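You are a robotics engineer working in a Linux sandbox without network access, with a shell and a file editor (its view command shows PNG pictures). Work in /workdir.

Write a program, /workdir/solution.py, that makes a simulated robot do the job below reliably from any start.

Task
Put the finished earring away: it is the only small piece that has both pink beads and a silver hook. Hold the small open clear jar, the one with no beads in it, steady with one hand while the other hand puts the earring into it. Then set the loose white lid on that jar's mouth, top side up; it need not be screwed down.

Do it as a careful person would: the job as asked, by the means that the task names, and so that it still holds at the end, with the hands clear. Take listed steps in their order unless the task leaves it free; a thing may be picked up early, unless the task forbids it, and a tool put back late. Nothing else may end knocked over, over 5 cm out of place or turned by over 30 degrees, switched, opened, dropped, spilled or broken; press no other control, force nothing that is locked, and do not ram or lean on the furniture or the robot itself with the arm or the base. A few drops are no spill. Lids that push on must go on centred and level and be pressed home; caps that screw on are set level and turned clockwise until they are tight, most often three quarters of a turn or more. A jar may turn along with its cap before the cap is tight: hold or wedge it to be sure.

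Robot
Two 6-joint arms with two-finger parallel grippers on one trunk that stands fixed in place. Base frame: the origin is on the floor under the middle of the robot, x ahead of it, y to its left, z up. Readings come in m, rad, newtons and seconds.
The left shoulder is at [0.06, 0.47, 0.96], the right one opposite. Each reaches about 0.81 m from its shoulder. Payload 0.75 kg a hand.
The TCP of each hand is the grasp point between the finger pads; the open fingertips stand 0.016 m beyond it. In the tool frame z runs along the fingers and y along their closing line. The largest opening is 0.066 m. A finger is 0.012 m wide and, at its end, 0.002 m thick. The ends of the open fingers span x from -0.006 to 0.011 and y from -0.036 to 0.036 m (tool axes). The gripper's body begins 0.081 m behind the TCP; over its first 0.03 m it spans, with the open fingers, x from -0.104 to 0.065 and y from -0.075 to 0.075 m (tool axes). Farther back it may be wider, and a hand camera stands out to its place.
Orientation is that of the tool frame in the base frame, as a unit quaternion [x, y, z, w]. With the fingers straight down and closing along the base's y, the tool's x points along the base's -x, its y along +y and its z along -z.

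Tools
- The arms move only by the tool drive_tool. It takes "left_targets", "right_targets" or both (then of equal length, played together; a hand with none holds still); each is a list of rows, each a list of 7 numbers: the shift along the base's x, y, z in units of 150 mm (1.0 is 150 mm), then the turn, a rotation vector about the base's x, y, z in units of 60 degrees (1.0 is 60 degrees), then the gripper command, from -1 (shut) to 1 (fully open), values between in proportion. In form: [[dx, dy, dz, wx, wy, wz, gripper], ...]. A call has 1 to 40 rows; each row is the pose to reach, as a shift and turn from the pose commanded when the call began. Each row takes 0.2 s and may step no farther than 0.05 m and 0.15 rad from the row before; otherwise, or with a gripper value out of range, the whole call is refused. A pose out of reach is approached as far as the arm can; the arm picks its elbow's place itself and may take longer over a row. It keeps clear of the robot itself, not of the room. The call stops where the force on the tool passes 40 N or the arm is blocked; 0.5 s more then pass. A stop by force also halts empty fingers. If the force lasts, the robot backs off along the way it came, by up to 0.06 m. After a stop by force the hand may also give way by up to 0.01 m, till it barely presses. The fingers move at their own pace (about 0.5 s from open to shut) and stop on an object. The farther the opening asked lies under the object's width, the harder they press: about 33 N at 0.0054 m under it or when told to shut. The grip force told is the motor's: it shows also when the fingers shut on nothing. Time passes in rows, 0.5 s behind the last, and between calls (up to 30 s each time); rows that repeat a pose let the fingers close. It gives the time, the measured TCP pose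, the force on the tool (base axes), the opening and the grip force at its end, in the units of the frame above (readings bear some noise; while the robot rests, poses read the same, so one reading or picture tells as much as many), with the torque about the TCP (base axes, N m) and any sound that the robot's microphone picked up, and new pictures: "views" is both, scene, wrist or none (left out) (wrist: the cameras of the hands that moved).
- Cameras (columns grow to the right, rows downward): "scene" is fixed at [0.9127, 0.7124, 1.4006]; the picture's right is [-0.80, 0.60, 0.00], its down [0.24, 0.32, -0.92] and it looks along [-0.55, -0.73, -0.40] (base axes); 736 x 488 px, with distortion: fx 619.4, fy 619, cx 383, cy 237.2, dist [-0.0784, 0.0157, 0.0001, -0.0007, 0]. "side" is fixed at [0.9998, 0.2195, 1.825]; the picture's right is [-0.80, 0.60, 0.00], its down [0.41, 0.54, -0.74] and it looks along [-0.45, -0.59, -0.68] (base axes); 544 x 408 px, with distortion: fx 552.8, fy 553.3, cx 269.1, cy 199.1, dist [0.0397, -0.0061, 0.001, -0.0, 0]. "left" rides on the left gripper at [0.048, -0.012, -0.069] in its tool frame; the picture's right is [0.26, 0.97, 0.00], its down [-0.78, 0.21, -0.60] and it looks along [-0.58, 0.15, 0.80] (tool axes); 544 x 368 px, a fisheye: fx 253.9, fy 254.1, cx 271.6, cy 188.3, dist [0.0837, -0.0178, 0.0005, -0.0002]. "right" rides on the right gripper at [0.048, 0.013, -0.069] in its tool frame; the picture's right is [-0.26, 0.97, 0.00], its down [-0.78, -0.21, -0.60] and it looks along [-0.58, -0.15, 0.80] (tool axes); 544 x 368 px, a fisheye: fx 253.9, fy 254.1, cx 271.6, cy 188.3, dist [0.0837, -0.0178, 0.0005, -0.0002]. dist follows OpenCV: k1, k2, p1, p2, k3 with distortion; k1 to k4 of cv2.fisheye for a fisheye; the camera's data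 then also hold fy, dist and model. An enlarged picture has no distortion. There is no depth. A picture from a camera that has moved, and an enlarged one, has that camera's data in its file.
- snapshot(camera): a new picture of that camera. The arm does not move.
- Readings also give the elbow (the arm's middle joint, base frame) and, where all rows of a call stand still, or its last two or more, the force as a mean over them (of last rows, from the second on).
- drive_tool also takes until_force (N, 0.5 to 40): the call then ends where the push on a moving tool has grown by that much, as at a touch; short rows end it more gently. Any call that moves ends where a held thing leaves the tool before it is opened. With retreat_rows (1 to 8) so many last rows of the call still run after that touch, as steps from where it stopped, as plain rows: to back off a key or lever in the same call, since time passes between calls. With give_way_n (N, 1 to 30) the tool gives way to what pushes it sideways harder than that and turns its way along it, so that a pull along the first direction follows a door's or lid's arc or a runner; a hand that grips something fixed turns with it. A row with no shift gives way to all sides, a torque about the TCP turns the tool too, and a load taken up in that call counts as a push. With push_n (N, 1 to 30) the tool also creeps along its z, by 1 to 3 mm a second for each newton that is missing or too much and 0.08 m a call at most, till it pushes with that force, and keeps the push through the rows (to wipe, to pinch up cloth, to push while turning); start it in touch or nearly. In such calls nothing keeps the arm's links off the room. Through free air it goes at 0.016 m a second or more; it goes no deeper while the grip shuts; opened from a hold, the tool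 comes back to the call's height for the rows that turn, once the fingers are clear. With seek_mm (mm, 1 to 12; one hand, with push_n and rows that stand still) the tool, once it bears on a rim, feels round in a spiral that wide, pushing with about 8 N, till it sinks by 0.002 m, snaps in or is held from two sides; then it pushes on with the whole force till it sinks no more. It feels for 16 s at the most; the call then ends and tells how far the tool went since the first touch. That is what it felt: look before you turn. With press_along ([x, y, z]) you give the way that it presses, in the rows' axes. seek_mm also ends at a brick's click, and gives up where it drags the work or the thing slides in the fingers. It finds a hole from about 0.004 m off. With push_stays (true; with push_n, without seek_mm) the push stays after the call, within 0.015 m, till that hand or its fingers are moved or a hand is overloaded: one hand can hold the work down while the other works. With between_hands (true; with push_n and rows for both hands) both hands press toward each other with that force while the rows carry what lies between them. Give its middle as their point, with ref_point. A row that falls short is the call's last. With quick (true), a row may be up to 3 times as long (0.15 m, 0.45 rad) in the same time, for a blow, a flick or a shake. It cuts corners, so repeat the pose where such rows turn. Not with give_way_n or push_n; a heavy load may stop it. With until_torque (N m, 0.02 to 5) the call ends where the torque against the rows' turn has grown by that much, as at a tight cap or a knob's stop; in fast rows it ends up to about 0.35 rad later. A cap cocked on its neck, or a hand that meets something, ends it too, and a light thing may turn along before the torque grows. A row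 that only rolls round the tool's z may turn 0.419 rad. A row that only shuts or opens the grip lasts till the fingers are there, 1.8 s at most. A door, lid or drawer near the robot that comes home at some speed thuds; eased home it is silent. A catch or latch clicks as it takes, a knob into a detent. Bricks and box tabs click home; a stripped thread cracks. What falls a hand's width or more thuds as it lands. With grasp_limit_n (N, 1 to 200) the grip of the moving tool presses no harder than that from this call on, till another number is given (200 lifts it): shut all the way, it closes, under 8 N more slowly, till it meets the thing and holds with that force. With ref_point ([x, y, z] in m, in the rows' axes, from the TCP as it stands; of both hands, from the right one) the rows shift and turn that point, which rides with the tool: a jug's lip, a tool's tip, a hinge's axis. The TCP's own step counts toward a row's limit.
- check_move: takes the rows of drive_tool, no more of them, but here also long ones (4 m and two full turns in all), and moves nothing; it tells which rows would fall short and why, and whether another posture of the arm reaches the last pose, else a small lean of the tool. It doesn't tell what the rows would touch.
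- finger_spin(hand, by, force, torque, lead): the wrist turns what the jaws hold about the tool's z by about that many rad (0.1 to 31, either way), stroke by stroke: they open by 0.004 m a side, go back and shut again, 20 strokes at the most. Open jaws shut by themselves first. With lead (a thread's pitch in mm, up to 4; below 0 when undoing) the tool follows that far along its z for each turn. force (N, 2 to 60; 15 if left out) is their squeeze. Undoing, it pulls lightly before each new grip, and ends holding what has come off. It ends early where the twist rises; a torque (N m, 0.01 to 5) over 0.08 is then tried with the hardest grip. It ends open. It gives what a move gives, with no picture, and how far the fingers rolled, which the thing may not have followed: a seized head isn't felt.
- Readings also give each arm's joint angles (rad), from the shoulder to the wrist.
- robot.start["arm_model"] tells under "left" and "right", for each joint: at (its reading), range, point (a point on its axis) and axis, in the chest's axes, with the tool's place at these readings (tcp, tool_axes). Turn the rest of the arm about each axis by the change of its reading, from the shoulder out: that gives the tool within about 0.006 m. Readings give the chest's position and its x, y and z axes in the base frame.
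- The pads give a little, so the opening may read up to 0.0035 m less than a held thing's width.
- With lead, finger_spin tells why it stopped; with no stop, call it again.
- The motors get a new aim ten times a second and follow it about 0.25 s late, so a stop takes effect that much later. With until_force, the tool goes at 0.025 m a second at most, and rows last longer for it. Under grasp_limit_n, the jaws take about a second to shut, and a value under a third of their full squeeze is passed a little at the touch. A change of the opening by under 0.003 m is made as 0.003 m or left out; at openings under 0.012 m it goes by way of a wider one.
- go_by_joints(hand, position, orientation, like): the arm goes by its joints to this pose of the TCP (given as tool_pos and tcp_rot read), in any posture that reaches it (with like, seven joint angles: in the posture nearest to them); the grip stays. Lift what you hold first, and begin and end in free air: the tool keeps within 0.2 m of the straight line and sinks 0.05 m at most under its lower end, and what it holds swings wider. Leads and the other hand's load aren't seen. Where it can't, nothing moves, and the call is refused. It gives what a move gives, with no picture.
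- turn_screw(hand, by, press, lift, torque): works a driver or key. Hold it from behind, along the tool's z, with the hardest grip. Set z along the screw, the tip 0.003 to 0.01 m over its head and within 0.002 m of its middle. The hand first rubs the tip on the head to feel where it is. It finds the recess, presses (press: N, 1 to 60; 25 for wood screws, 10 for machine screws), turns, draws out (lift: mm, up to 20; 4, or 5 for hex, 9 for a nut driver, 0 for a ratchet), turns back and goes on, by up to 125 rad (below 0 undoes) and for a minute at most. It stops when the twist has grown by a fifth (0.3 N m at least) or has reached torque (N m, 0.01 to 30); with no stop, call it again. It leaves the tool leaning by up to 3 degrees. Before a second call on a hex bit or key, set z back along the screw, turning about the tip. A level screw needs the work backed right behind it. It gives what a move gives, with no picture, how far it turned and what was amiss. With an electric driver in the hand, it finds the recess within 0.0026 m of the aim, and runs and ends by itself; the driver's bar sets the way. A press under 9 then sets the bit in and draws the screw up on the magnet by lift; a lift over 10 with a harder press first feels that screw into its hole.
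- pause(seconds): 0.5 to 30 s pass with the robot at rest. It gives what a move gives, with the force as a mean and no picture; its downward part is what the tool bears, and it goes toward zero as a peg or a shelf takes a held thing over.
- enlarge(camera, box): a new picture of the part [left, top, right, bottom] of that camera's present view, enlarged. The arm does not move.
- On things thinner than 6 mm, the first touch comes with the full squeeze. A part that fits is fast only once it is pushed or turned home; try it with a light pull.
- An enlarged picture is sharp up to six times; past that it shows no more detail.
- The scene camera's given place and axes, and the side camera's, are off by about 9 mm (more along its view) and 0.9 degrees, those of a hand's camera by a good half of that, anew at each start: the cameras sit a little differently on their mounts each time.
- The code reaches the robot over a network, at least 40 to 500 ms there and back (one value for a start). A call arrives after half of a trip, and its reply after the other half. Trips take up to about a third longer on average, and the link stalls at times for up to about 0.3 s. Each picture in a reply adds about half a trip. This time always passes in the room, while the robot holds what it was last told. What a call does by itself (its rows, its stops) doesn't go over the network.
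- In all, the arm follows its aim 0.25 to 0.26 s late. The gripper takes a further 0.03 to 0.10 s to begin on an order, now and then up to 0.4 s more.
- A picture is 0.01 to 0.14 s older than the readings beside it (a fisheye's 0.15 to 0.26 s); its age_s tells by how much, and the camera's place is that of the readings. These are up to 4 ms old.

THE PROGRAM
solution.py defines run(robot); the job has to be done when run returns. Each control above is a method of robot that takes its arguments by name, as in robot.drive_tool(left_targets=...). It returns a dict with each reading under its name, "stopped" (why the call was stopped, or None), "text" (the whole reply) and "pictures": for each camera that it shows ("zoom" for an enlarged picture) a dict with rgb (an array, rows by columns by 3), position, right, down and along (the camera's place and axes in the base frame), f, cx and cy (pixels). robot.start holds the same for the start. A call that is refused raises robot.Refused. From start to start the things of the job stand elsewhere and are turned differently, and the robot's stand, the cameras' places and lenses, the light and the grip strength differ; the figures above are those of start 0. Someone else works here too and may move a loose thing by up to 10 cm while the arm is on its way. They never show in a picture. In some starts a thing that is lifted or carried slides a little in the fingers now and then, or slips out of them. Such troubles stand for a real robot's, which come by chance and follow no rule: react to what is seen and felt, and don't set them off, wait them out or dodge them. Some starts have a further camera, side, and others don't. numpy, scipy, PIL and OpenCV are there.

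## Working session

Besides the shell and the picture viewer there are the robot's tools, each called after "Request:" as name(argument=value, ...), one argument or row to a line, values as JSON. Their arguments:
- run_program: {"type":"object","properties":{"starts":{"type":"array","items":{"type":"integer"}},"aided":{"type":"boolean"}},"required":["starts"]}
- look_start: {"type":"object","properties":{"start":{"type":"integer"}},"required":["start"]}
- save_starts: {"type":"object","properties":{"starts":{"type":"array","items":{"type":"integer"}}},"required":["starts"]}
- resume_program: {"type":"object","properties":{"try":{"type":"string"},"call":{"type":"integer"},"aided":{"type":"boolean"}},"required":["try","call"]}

Start 0 reads:
t: 0.0
left_tool_pos: [0.3958, 0.4699, 1.0364]
left_tcp_rot: [-0.001, 1.0, 0.001, -0.005]
left_force: [-0.5, 0.6, 0.1]
left_wrist_torque: [-0.03, 0.05, 0.0]
left_gripper_width: 0.066
left_grasp_force: 0.1
left_joint angles: [0.002, -0.068, 0.0, 1.728, -0.002, 1.491, 0.002]
left_elbow: [0.0989, 0.47, 1.2629]
right_tool_pos: [0.3015, -0.4002, 1.0733]
right_tcp_rot: [-0.002, 1.0, -0.001, -0.003]
right_force: [0.4, -0.2, 0.2]
right_wrist_torque: [0.0, 0.03, -0.03]
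right_gripper_width: 0.066
right_grasp_force: 0.0
right_joint angles: [0.281, -0.349, 0.0, 1.885, 0.0, 1.614, 0.278]
right_elbow: [0.0151, -0.4828, 1.2621]
chest position: [0.0, -0.0001, 0.9601]
chest axes: [[1.0, 0.0, 0.0], [0.0, 1.0, 0.0], [0.0, 0.0, 1.0]]
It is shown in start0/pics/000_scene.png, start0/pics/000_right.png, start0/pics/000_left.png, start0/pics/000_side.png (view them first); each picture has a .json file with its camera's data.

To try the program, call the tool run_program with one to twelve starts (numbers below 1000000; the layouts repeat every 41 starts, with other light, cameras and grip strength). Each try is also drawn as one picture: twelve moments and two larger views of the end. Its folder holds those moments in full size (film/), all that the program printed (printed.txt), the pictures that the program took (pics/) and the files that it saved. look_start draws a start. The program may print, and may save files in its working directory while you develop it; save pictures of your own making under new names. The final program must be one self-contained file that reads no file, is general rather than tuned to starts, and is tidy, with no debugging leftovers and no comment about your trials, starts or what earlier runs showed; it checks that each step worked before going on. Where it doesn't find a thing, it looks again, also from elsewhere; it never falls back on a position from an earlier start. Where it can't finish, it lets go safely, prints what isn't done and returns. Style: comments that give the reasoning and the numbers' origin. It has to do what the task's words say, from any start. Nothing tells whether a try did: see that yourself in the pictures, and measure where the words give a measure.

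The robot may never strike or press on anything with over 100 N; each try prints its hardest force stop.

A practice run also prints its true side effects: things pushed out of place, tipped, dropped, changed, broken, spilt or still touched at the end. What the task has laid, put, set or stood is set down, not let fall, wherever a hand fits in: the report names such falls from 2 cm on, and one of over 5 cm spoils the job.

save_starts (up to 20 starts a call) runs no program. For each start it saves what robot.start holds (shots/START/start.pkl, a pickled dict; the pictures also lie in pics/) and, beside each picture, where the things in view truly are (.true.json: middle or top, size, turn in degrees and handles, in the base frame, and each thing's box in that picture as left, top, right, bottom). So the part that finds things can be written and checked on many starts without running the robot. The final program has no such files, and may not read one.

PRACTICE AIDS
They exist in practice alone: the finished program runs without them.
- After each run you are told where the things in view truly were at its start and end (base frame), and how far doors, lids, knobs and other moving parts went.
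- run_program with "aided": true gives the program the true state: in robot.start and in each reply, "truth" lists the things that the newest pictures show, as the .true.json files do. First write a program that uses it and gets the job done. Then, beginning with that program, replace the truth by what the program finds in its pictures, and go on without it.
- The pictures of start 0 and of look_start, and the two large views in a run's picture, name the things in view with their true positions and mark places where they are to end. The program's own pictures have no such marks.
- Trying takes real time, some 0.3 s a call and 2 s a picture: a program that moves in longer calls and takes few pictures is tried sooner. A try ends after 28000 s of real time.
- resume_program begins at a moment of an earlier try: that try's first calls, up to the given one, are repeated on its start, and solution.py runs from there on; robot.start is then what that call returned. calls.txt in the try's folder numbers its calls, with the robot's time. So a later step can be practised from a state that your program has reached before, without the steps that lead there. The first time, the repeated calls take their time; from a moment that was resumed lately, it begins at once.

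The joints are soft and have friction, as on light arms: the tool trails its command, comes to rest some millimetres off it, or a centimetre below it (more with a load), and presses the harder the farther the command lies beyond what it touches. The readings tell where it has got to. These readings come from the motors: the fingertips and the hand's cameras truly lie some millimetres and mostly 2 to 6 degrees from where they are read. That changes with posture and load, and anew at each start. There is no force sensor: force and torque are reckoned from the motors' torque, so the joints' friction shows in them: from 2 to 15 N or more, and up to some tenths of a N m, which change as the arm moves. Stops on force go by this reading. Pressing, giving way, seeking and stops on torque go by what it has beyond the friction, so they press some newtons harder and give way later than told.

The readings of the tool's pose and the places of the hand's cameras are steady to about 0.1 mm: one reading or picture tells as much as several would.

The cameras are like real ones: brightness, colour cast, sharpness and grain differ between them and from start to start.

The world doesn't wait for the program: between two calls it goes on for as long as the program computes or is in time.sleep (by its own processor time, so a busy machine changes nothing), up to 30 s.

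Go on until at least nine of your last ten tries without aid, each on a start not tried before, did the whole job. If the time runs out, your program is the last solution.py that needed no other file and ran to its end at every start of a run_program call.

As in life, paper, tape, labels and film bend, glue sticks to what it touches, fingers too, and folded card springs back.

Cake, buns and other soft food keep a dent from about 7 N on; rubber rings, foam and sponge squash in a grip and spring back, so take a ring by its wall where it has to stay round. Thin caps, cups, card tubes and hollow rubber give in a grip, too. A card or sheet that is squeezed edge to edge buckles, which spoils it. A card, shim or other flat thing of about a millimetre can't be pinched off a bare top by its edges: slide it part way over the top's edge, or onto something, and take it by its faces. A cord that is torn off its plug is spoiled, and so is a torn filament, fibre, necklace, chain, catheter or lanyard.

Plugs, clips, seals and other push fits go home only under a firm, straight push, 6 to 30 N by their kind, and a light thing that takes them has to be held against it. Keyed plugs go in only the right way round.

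```bash
cd /workdir && ls -laR . | head -50 && cat start0/pics/*.json | head -100; nproc; free -g; python -c "import cv2, scipy, numpy; print(cv2.__version__, scipy.__version__, numpy.__version__)"; pip list 2>/dev/null
```

```text
.:
total 16
drwxr-xr-x  4 agent agent 4096 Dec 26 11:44 .
drwxr-xr-x 22 root  root  4096 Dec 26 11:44 ..
drwxr-xr-x  2 agent agent 4096 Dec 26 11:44 pics
drwxr-xr-x  3 agent agent 4096 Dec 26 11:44 start0

./pics:
total 8
drwxr-xr-x 2 agent agent 4096 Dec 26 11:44 .
drwxr-xr-x 4 agent agent 4096 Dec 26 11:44 ..

./start0:
total 12
drwxr-xr-x 3 agent agent 4096 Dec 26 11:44 .
drwxr-xr-x 4 agent agent 4096 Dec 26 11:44 ..
drwxr-xr-x 2 agent agent 4096 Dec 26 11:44 pics

./start0/pics:
total 1188
drwxr-xr-x 2 agent agent   4096 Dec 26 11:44 .
drwxr-xr-x 3 agent agent   4096 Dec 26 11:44 ..
-rw-r--r-- 1 agent agent    272 Jan  1  1970 000_left.json
-rw-r--r-- 1 agent agent 242215 Jan  1  1970 000_left.png
-rw-r--r-- 1 agent agent    278 Jan  1  1970 000_right.json
-rw-r--r-- 1 agent agent 233626 Jan  1  1970 000_right.png
-rw-r--r-- 1 agent agent    276 Jan  1  1970 000_scene.json
-rw-r--r-- 1 agent agent 423198 Jan  1  1970 000_scene.png
-rw-r--r-- 1 agent agent    271 Jan  1  1970 000_side.json
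-rw-r--r-- 1 agent agent 281995 Jan  1  1970 000_side.png
{"position": [0.3485, 0.4566, 1.1066], "right": [-0.2579, 0.9662, 0.0041], "down": [0.781, 0.206, 0.5896], "along": [0.5688, 0.1552, -0.8077], "f": 253.9, "cx": 271.6, "cy": 188.3, "fy": 254.1, "dist": [0.0837, -0.0178, 0.0005, -0.0002], "model": "fisheye", "age_s": 0.22}{"position": [0.2546, -0.3879, 1.1431], "right": [0.2521, 0.9677, -0.0026], "down": [0.7801, -0.2017, 0.5921], "along": [0.5725, -0.1513, -0.8058], "f": 253.9, "cx": 271.6, "cy": 188.3, "fy": 254.1, "dist": [0.0837, -0.0178, 0.0005, -0.0002], "model": "fisheye", "age_s": 0.198}{"position": [0.9127, 0.7124, 1.4006], "right": [-0.7995, 0.6007, 0.0], "down": [0.2382, 0.3171, -0.918], "along": [-0.5514, -0.7339, -0.3966], "f": 619.4, "cx": 383.0, "cy": 237.2, "fy": 619.0, "dist": [-0.0784, 0.0157, 0.0001, -0.0007, 0], "model": "radial", "age_s": 0.062}{"position": [0.9998, 0.2195, 1.825], "right": [-0.7963, 0.605, 0.0], "down": [0.4094, 0.5388, -0.7363], "along": [-0.4454, -0.5863, -0.6767], "f": 552.8, "cx": 269.1, "cy": 199.1, "fy": 553.3, "dist": [0.0397, -0.0061, 0.001, -0.0, 0], "model": "radial", "age_s": 0.073}2
               total        used        free      shared  buff/cache   available
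Mem:               3           0           3           0           0           3
Swap:              0           0           0
4.12.0 1.16.1 2.3.5
```

View /workdir/start0/pics/000_scene.png

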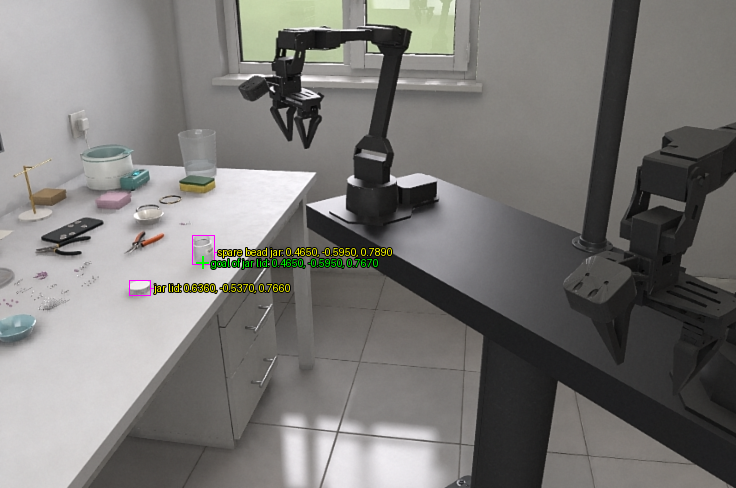

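View /workdir/start0/pics/000_right.png

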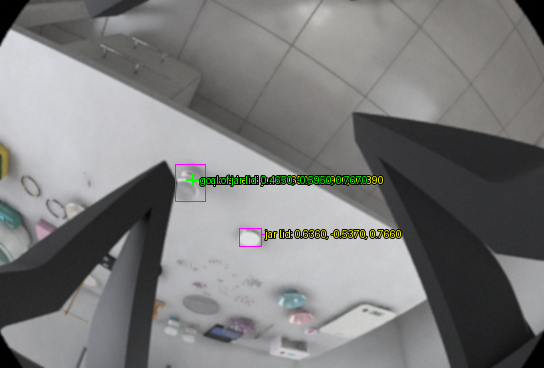

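View /workdir/start0/pics/000_left.png

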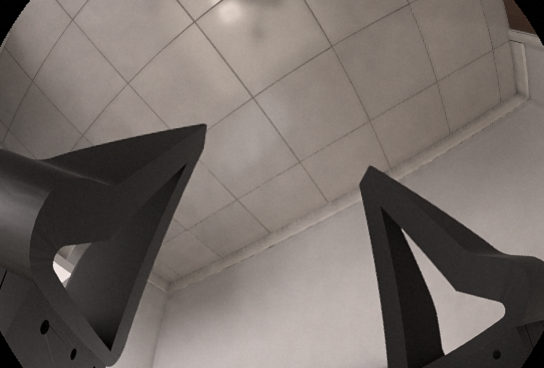

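View /workdir/start0/pics/000_side.png

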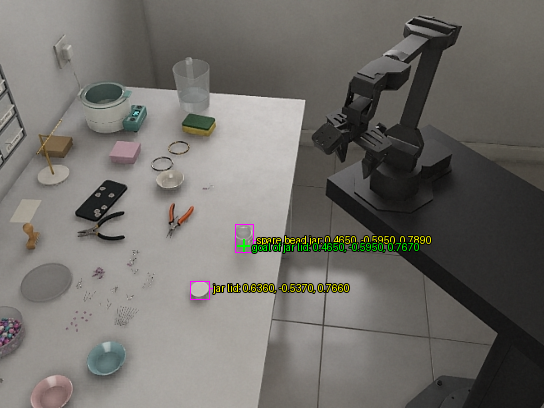

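Request:
save_starts(
  starts=[0,1,2,3,4,5,6,7,8,9,10,11,12,13,14,15,16,17,18,19],
)

```text
shots/0: start.pkl, pics/000_scene.true.json, pics/000_right.true.json, pics/000_left.true.json, pics/000_side.true.json
shots/1: start.pkl, pics/000_scene.true.json, pics/000_right.true.json, pics/000_left.true.json, pics/000_side.true.json
shots/2: start.pkl, pics/000_scene.true.json, pics/000_right.true.json, pics/000_left.true.json, pics/000_side.true.json
shots/3: start.pkl, pics/000_scene.true.json, pics/000_right.true.json, pics/000_left.true.json, pics/000_side.true.json
shots/4: start.pkl, pics/000_scene.true.json, pics/000_right.true.json, pics/000_left.true.json, pics/000_side.true.json
shots/5: start.pkl, pics/000_scene.true.json, pics/000_right.true.json, pics/000_left.true.json, pics/000_side.true.json
shots/6: start.pkl, pics/000_scene.true.json, pics/000_right.true.json, pics/000_left.true.json, pics/000_side.true.json
shots/7: start.pkl, pics/000_scene.true.json, pics/000_right.true.json, pics/000_left.true.json, pics/000_side.true.json
shots/8: start.pkl, pics/000_scene.true.json, pics/000_right.true.json, pics/000_left.true.json, pics/000_side.true.json
shots/9: start.pkl, pics/000_scene.true.json, pics/000_right.true.json, pics/000_left.true.json, pics/000_side.true.json
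shots/10: start.pkl, pics/000_scene.true.json, pics/000_right.true.json, pics/000_left.true.json, pics/000_side.true.json
shots/11: start.pkl, pics/000_scene.true.json, pics/000_right.true.json, pics/000_left.true.json, pics/000_side.true.json
shots/12: start.pkl, pics/000_scene.true.json, pics/000_right.true.json, pics/000_left.true.json, pics/000_side.true.json
shots/13: start.pkl, pics/000_scene.true.json, pics/000_right.true.json, pics/000_left.true.json, pics/000_side.true.json
shots/14: start.pkl, pics/000_scene.true.json, pics/000_right.true.json, pics/000_left.true.json, pics/000_side.true.json
shots/15: start.pkl, pics/000_scene.true.json, pics/000_right.true.json, pics/000_left.true.json, pics/000_side.true.json
shots/16: start.pkl, pics/000_scene.true.json, pics/000_right.true.json, pics/000_left.true.json, pics/000_side.true.json
shots/17: start.pkl, pics/000_scene.true.json, pics/000_right.true.json, pics/000_left.true.json, pics/000_side.true.json
shots/18: start.pkl, pics/000_scene.true.json, pics/000_right.true.json, pics/000_left.true.json, pics/000_side.true.json
shots/19: start.pkl, pics/000_scene.true.json, pics/000_right.true.json, pics/000_left.true.json, pics/000_side.true.json
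```

Request:
save_starts(
  starts=[20,21,22,23,24,25,26,27,28,29],
)

```text
shots/20: start.pkl, pics/000_scene.true.json, pics/000_right.true.json, pics/000_left.true.json, pics/000_side.true.json
shots/21: start.pkl, pics/000_scene.true.json, pics/000_right.true.json, pics/000_left.true.json, pics/000_side.true.json
shots/22: start.pkl, pics/000_scene.true.json, pics/000_right.true.json, pics/000_left.true.json, pics/000_side.true.json
shots/23: start.pkl, pics/000_scene.true.json, pics/000_right.true.json, pics/000_left.true.json, pics/000_side.true.json
shots/24: start.pkl, pics/000_scene.true.json, pics/000_right.true.json, pics/000_left.true.json, pics/000_side.true.json
shots/25: start.pkl, pics/000_scene.true.json, pics/000_right.true.json, pics/000_left.true.json, pics/000_side.true.json
shots/26: start.pkl, pics/000_scene.true.json, pics/000_right.true.json, pics/000_left.true.json, pics/000_side.true.json
shots/27: start.pkl, pics/000_scene.true.json, pics/000_right.true.json, pics/000_left.true.json, pics/000_side.true.json
shots/28: start.pkl, pics/000_scene.true.json, pics/000_right.true.json, pics/000_left.true.json, pics/000_side.true.json
shots/29: start.pkl, pics/000_scene.true.json, pics/000_right.true.json, pics/000_left.true.json, pics/000_side.true.json
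```

```bash
cd /workdir && ls shots/0 shots/0/pics shots/1/pics; cat shots/0/pics/*.true.json; python -c "
import pickle,pprint
s=pickle.load(open('shots/0/start.pkl','rb'))
for k,v in s.items():
    if k=='pictures':
        for c,p in v.items(): print(c,{a:(b if a!='rgb' else b.shape) for a,b in p.items()})
    else: print(k, ':', v)
"
```

```text
shots/0:
pics
start.pkl

shots/0/pics:
000_left.json
000_left.png
000_left.true.json
000_right.json
000_right.png
000_right.true.json
000_scene.json
000_scene.png
000_scene.true.json
000_side.json
000_side.png
000_side.true.json

shots/1/pics:
000_left.json
000_left.png
000_left.true.json
000_right.json
000_right.png
000_right.true.json
000_scene.json
000_scene.png
000_scene.true.json
000_side.json
000_side.png
000_side.true.json
{"time_s": 0.0, "things": [{"name": "spare bead jar", "centre": [0.465, -0.595, 0.789], "size": [0.046, 0.046, 0.058], "yaw": -135.0, "tilt": 0, "foot_top_z": [0.76, 0.818]}, {"name": "jar lid", "centre": [0.636, -0.537, 0.766], "size": [0.045, 0.045, 0.012], "yaw": -135.0, "tilt": 0, "foot_top_z": [0.76, 0.772]}]}{"time_s": 0.0, "things": [{"name": "spare bead jar", "centre": [0.465, -0.595, 0.789], "size": [0.046, 0.046, 0.058], "yaw": -135.0, "tilt": 0, "foot_top_z": [0.76, 0.818], "box": [175, 164, 205, 201]}, {"name": "jar lid", "centre": [0.636, -0.537, 0.766], "size": [0.045, 0.045, 0.012], "yaw": -135.0, "tilt": 0, "foot_top_z": [0.76, 0.772], "box": [239, 228, 261, 246]}]}{"time_s": 0.0, "things": [{"name": "spare bead jar", "centre": [0.465, -0.595, 0.789], "size": [0.046, 0.046, 0.058], "yaw": -135.0, "tilt": 0, "foot_top_z": [0.76, 0.818], "box": [192, 235, 214, 264]}, {"name": "jar lid", "centre": [0.636, -0.537, 0.766], "size": [0.045, 0.045, 0.012], "yaw": -135.0, "tilt": 0, "foot_top_z":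 [0.76, 0.772], "box": [129, 280, 150, 295]}]}{"time_s": 0.0, "things": [{"name": "spare bead jar", "centre": [0.465, -0.595, 0.789], "size": [0.046, 0.046, 0.058], "yaw": -135.0, "tilt": 0, "foot_top_z": [0.76, 0.818], "box": [235, 224, 253, 252]}, {"name": "jar lid", "centre": [0.636, -0.537, 0.766], "size": [0.045, 0.045, 0.012], "yaw": -135.0, "tilt": 0, "foot_top_z": [0.76, 0.772], "box": [190, 281, 209, 299]}]}stopped : None
text : t: 0.0
left_tool_pos: [0.3958, 0.4699, 1.0364]
left_tcp_rot: [-0.001, 1.0, 0.001, -0.005]
left_force: [-0.5, 0.6, 0.1]
left_wrist_torque: [-0.03, 0.05, 0.0]
left_gripper_width: 0.066
left_grasp_force: 0.1
left_joint angles: [0.002, -0.068, 0.0, 1.728, -0.002, 1.491, 0.002]
left_elbow: [0.0989, 0.47, 1.2629]
right_tool_pos: [0.3015, -0.4002, 1.0733]
right_tcp_rot: [-0.002, 1.0, -0.001, -0.003]
right_force: [0.4, -0.2, 0.2]
right_wrist_torque: [0.0, 0.03, -0.03]
right_gripper_width: 0.066
right_grasp_force: 0.0
right_joint angles: [0.281, -0.349, 0.0, 1.885, 0.0, 1.614, 0.278]
right_elbow: [0.0151, -0.4828, 1.2621]
chest position: [0.0, -0.0001, 0.9601]
chest axes: [[1.0, 0.0, 0.0], [0.0, 1.0, 0.0], [0.0, 0.0, 1.0]]
t : 0.0
left_tool_pos : [0.3958, 0.4699, 1.0364]
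left_tcp_rot : [-0.001, 1.0, 0.001, -0.005]
left_force : [-0.5, 0.6, 0.1]
left_wrist_torque : [-0.03, 0.05, 0.0]
left_gripper_width : 0.066
left_grasp_force : 0.1
left_joint angles : [0.002, -0.068, 0.0, 1.728, -0.002, 1.491, 0.002]
left_elbow : [0.0989, 0.47, 1.2629]
right_tool_pos : [0.3015, -0.4002, 1.0733]
right_tcp_rot : [-0.002, 1.0, -0.001, -0.003]
right_force : [0.4, -0.2, 0.2]
right_wrist_torque : [0.0, 0.03, -0.03]
right_gripper_width : 0.066
right_grasp_force : 0.0
right_joint angles : [0.281, -0.349, 0.0, 1.885, 0.0, 1.614, 0.278]
right_elbow : [0.0151, -0.4828, 1.2621]
chest position : [0.0, -0.0001, 0.9601]
chest axes : [[1.0, 0.0, 0.0], [0.0, 1.0, 0.0], [0.0, 0.0, 1.0]]
scene {'position': array([0.9127, 0.7124, 1.4006]), 'right': array([-0.7995,  0.6007,  0.    ]), 'down': array([ 0.2382,  0.3171, -0.918 ]), 'along': array([-0.5514, -0.7339, -0.3966]), 'f': 619.4, 'cx': 383.0, 'cy': 237.2, 'fy': 619.0, 'dist': array([-0.0784,  0.0157,  0.0001, -0.0007,  0.    ]), 'model': 'radial', 'age_s': 0.062, 'rgb': (488, 736, 3)}
right {'position': array([ 0.2546, -0.3879,  1.1431]), 'right': array([ 0.2521,  0.9677, -0.0026]), 'down': array([ 0.7801, -0.2017,  0.5921]), 'along': array([ 0.5725, -0.1513, -0.8058]), 'f': 253.9, 'cx': 271.6, 'cy': 188.3, 'fy': 254.1, 'dist': array([ 0.0837, -0.0178,  0.0005, -0.0002]), 'model': 'fisheye', 'age_s': 0.198, 'rgb': (368, 544, 3)}
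left {'position': array([0.3485, 0.4566, 1.1066]), 'right': array([-0.2579,  0.9662,  0.0041]), 'down': array([0.781 , 0.206 , 0.5896]), 'along': array([ 0.5688,  0.1552, -0.8077]), 'f': 253.9, 'cx': 271.6, 'cy': 188.3, 'fy': 254.1, 'dist': array([ 0.0837, -0.0178,  0.0005, -0.0002]), 'model': 'fisheye', 'age_s': 0.22, 'rgb': (368, 544, 3)}
side {'position': array([0.9998, 0.2195, 1.825 ]), 'right': array([-0.7963,  0.605 ,  0.    ]), 'down': array([ 0.4094,  0.5388, -0.7363]), 'along': array([-0.4454, -0.5863, -0.6767]), 'f': 552.8, 'cx': 269.1, 'cy': 199.1, 'fy': 553.3, 'dist': array([ 0.0397, -0.0061,  0.001 , -0.    ,  0.    ]), 'model': 'radial', 'age_s': 0.073, 'rgb': (408, 544, 3)}
arm_model : {'left': {'at': [0.00105, -0.06737, 0.0, 1.72875, -0.00105, 1.49086, 0.00157], 'range': [[-3.05433, 3.05433], [-1.81514, 1.22173], [0.0, 0.0], [0.03491, 3.10669], [-3.05433, 3.05433], [-1.8326, 2.19911], [-3.05433, 3.05433]], 'point': [[0.06, 0.47, -0.0481], [0.06, 0.47, 0.0], [0.06, 0.47, 0.0], [0.0992, 0.47, 0.3033], [0.2984, 0.4697, 0.2853], [0.398, 0.4696, 0.2762], [0.3969, 0.4697, 0.1715]], 'axis': [[0.0, 0.0, -1.0], [0.0011, 1.0, 0.0], [0.0, 0.0, 0.0], [0.0011, 1.0, 0.0], [-0.9959, 0.0011, 0.0904], [0.0012, 1.0, 0.001], [0.0106, -0.001, 0.9999]], 'slides': [False, False, False, False, False, False, False], 'tcp': [0.3959, 0.4698, 0.0765], 'tool_axes': [[-1.0, -0.0012, 0.0098], [-0.0011, 1.0, 0.001], [-0.0098, 0.001, -1.0]]}, 'right': {'at': [0.28135, -0.34941, 0.0, 1.88426, 0.00035, 1.61426, 0.27733], 'range': [[-3.05433, 3.05433], [-1.81514, 1.22173], [0.0, 0.0], [0.03491, 3.10669], [-3.05433, 3.05433], [-1.8326, 2.19911], [-3.05433, 3.05433]], 'point': [[0.06, -0.47, -0.048], [0.06, -0.47, 0.0], [0.06, -0.47, 0.0], [0.0151, -0.483, 0.3023], [0.2071, -0.4275, 0.3095],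 [0.3031, -0.3997, 0.3131], [0.3023, -0.3999, 0.2083]], 'axis': [[0.0, 0.0, 1.0], [-0.2776, 0.9607, 0.0], [0.0, 0.0, 0.0], [-0.2776, 0.9607, 0.0], [0.9601, 0.2775, 0.036], [-0.2777, 0.9607, 0.0004], [-0.0073, -0.0017, -1.0]], 'slides': [False, False, False, False, False, False, False], 'tcp': [0.3017, -0.4001, 0.1133], 'tool_axes': [[-1.0, -0.0033, 0.0065], [-0.0033, 1.0, -0.0017], [-0.0065, -0.0017, -1.0]]}}
```

```bash
cd /workdir && python -c "
import pickle,json,numpy as np
for i in range(30):
    s=pickle.load(open(f'shots/{i}/start.pkl','rb'))
    th={}
    for c in s['pictures']:
        for t in json.load(open(f'shots/{i}/pics/000_{c}.true.json'))['things']:
            th.setdefault(t['name'],[t,[]])
            if 'box' in t: th[t['name']][1].append(c)
    print(i,list(s['pictures']),s['left_tool_pos'],s['right_tool_pos'],s['chest position'], s['pictures']['scene']['position'], s['pictures']['scene']['rgb'].shape, s['pictures']['scene']['f'])
    for n,(t,c) in th.items(): print('    ',n,t['centre'],t['size'],t['yaw'],t['foot_top_z'],c)
"
```

```text
0 ['scene', 'right', 'left', 'side'] [0.3958, 0.4699, 1.0364] [0.3015, -0.4002, 1.0733] [0.0, -0.0001, 0.9601] [0.9127 0.7124 1.4006] (488, 736, 3) 619.4
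     spare bead jar [0.465, -0.595, 0.789] [0.046, 0.046, 0.058] -135.0 [0.76, 0.818] ['scene', 'right', 'side']
     jar lid [0.636, -0.537, 0.766] [0.045, 0.045, 0.012] -135.0 [0.76, 0.772] ['scene', 'right', 'side']
1 ['scene', 'right', 'left', 'side'] [0.3509, 0.0476, 1.002] [0.3084, -0.1741, 1.1174] [-0.0001, 0.0001, 0.9601] [ 0.0788 -0.7005  1.2038] (488, 736, 3) 619.4
     spare bead jar [0.401, -0.109, 0.789] [0.046, 0.046, 0.058] -35.0 [0.76, 0.818] ['scene', 'right', 'left', 'side']
     bead earring [0.504, -0.204, 0.761] [0.023, 0.022, 0.004] -105.0 [0.758, 0.764] ['scene']
     jar lid [0.48, 0.12, 0.766] [0.045, 0.045, 0.012] -90.0 [0.76, 0.772] ['scene', 'right', 'left', 'side']Traceback (most recent call last):
  File "<string>", line 11, in <module>
    for n,(t,c) in th.items(): print('    ',n,t['centre'],t['size'],t['yaw'],t['foot_top_z'],c)
                                                          ~^^^^^^^^
KeyError: 'size'
```

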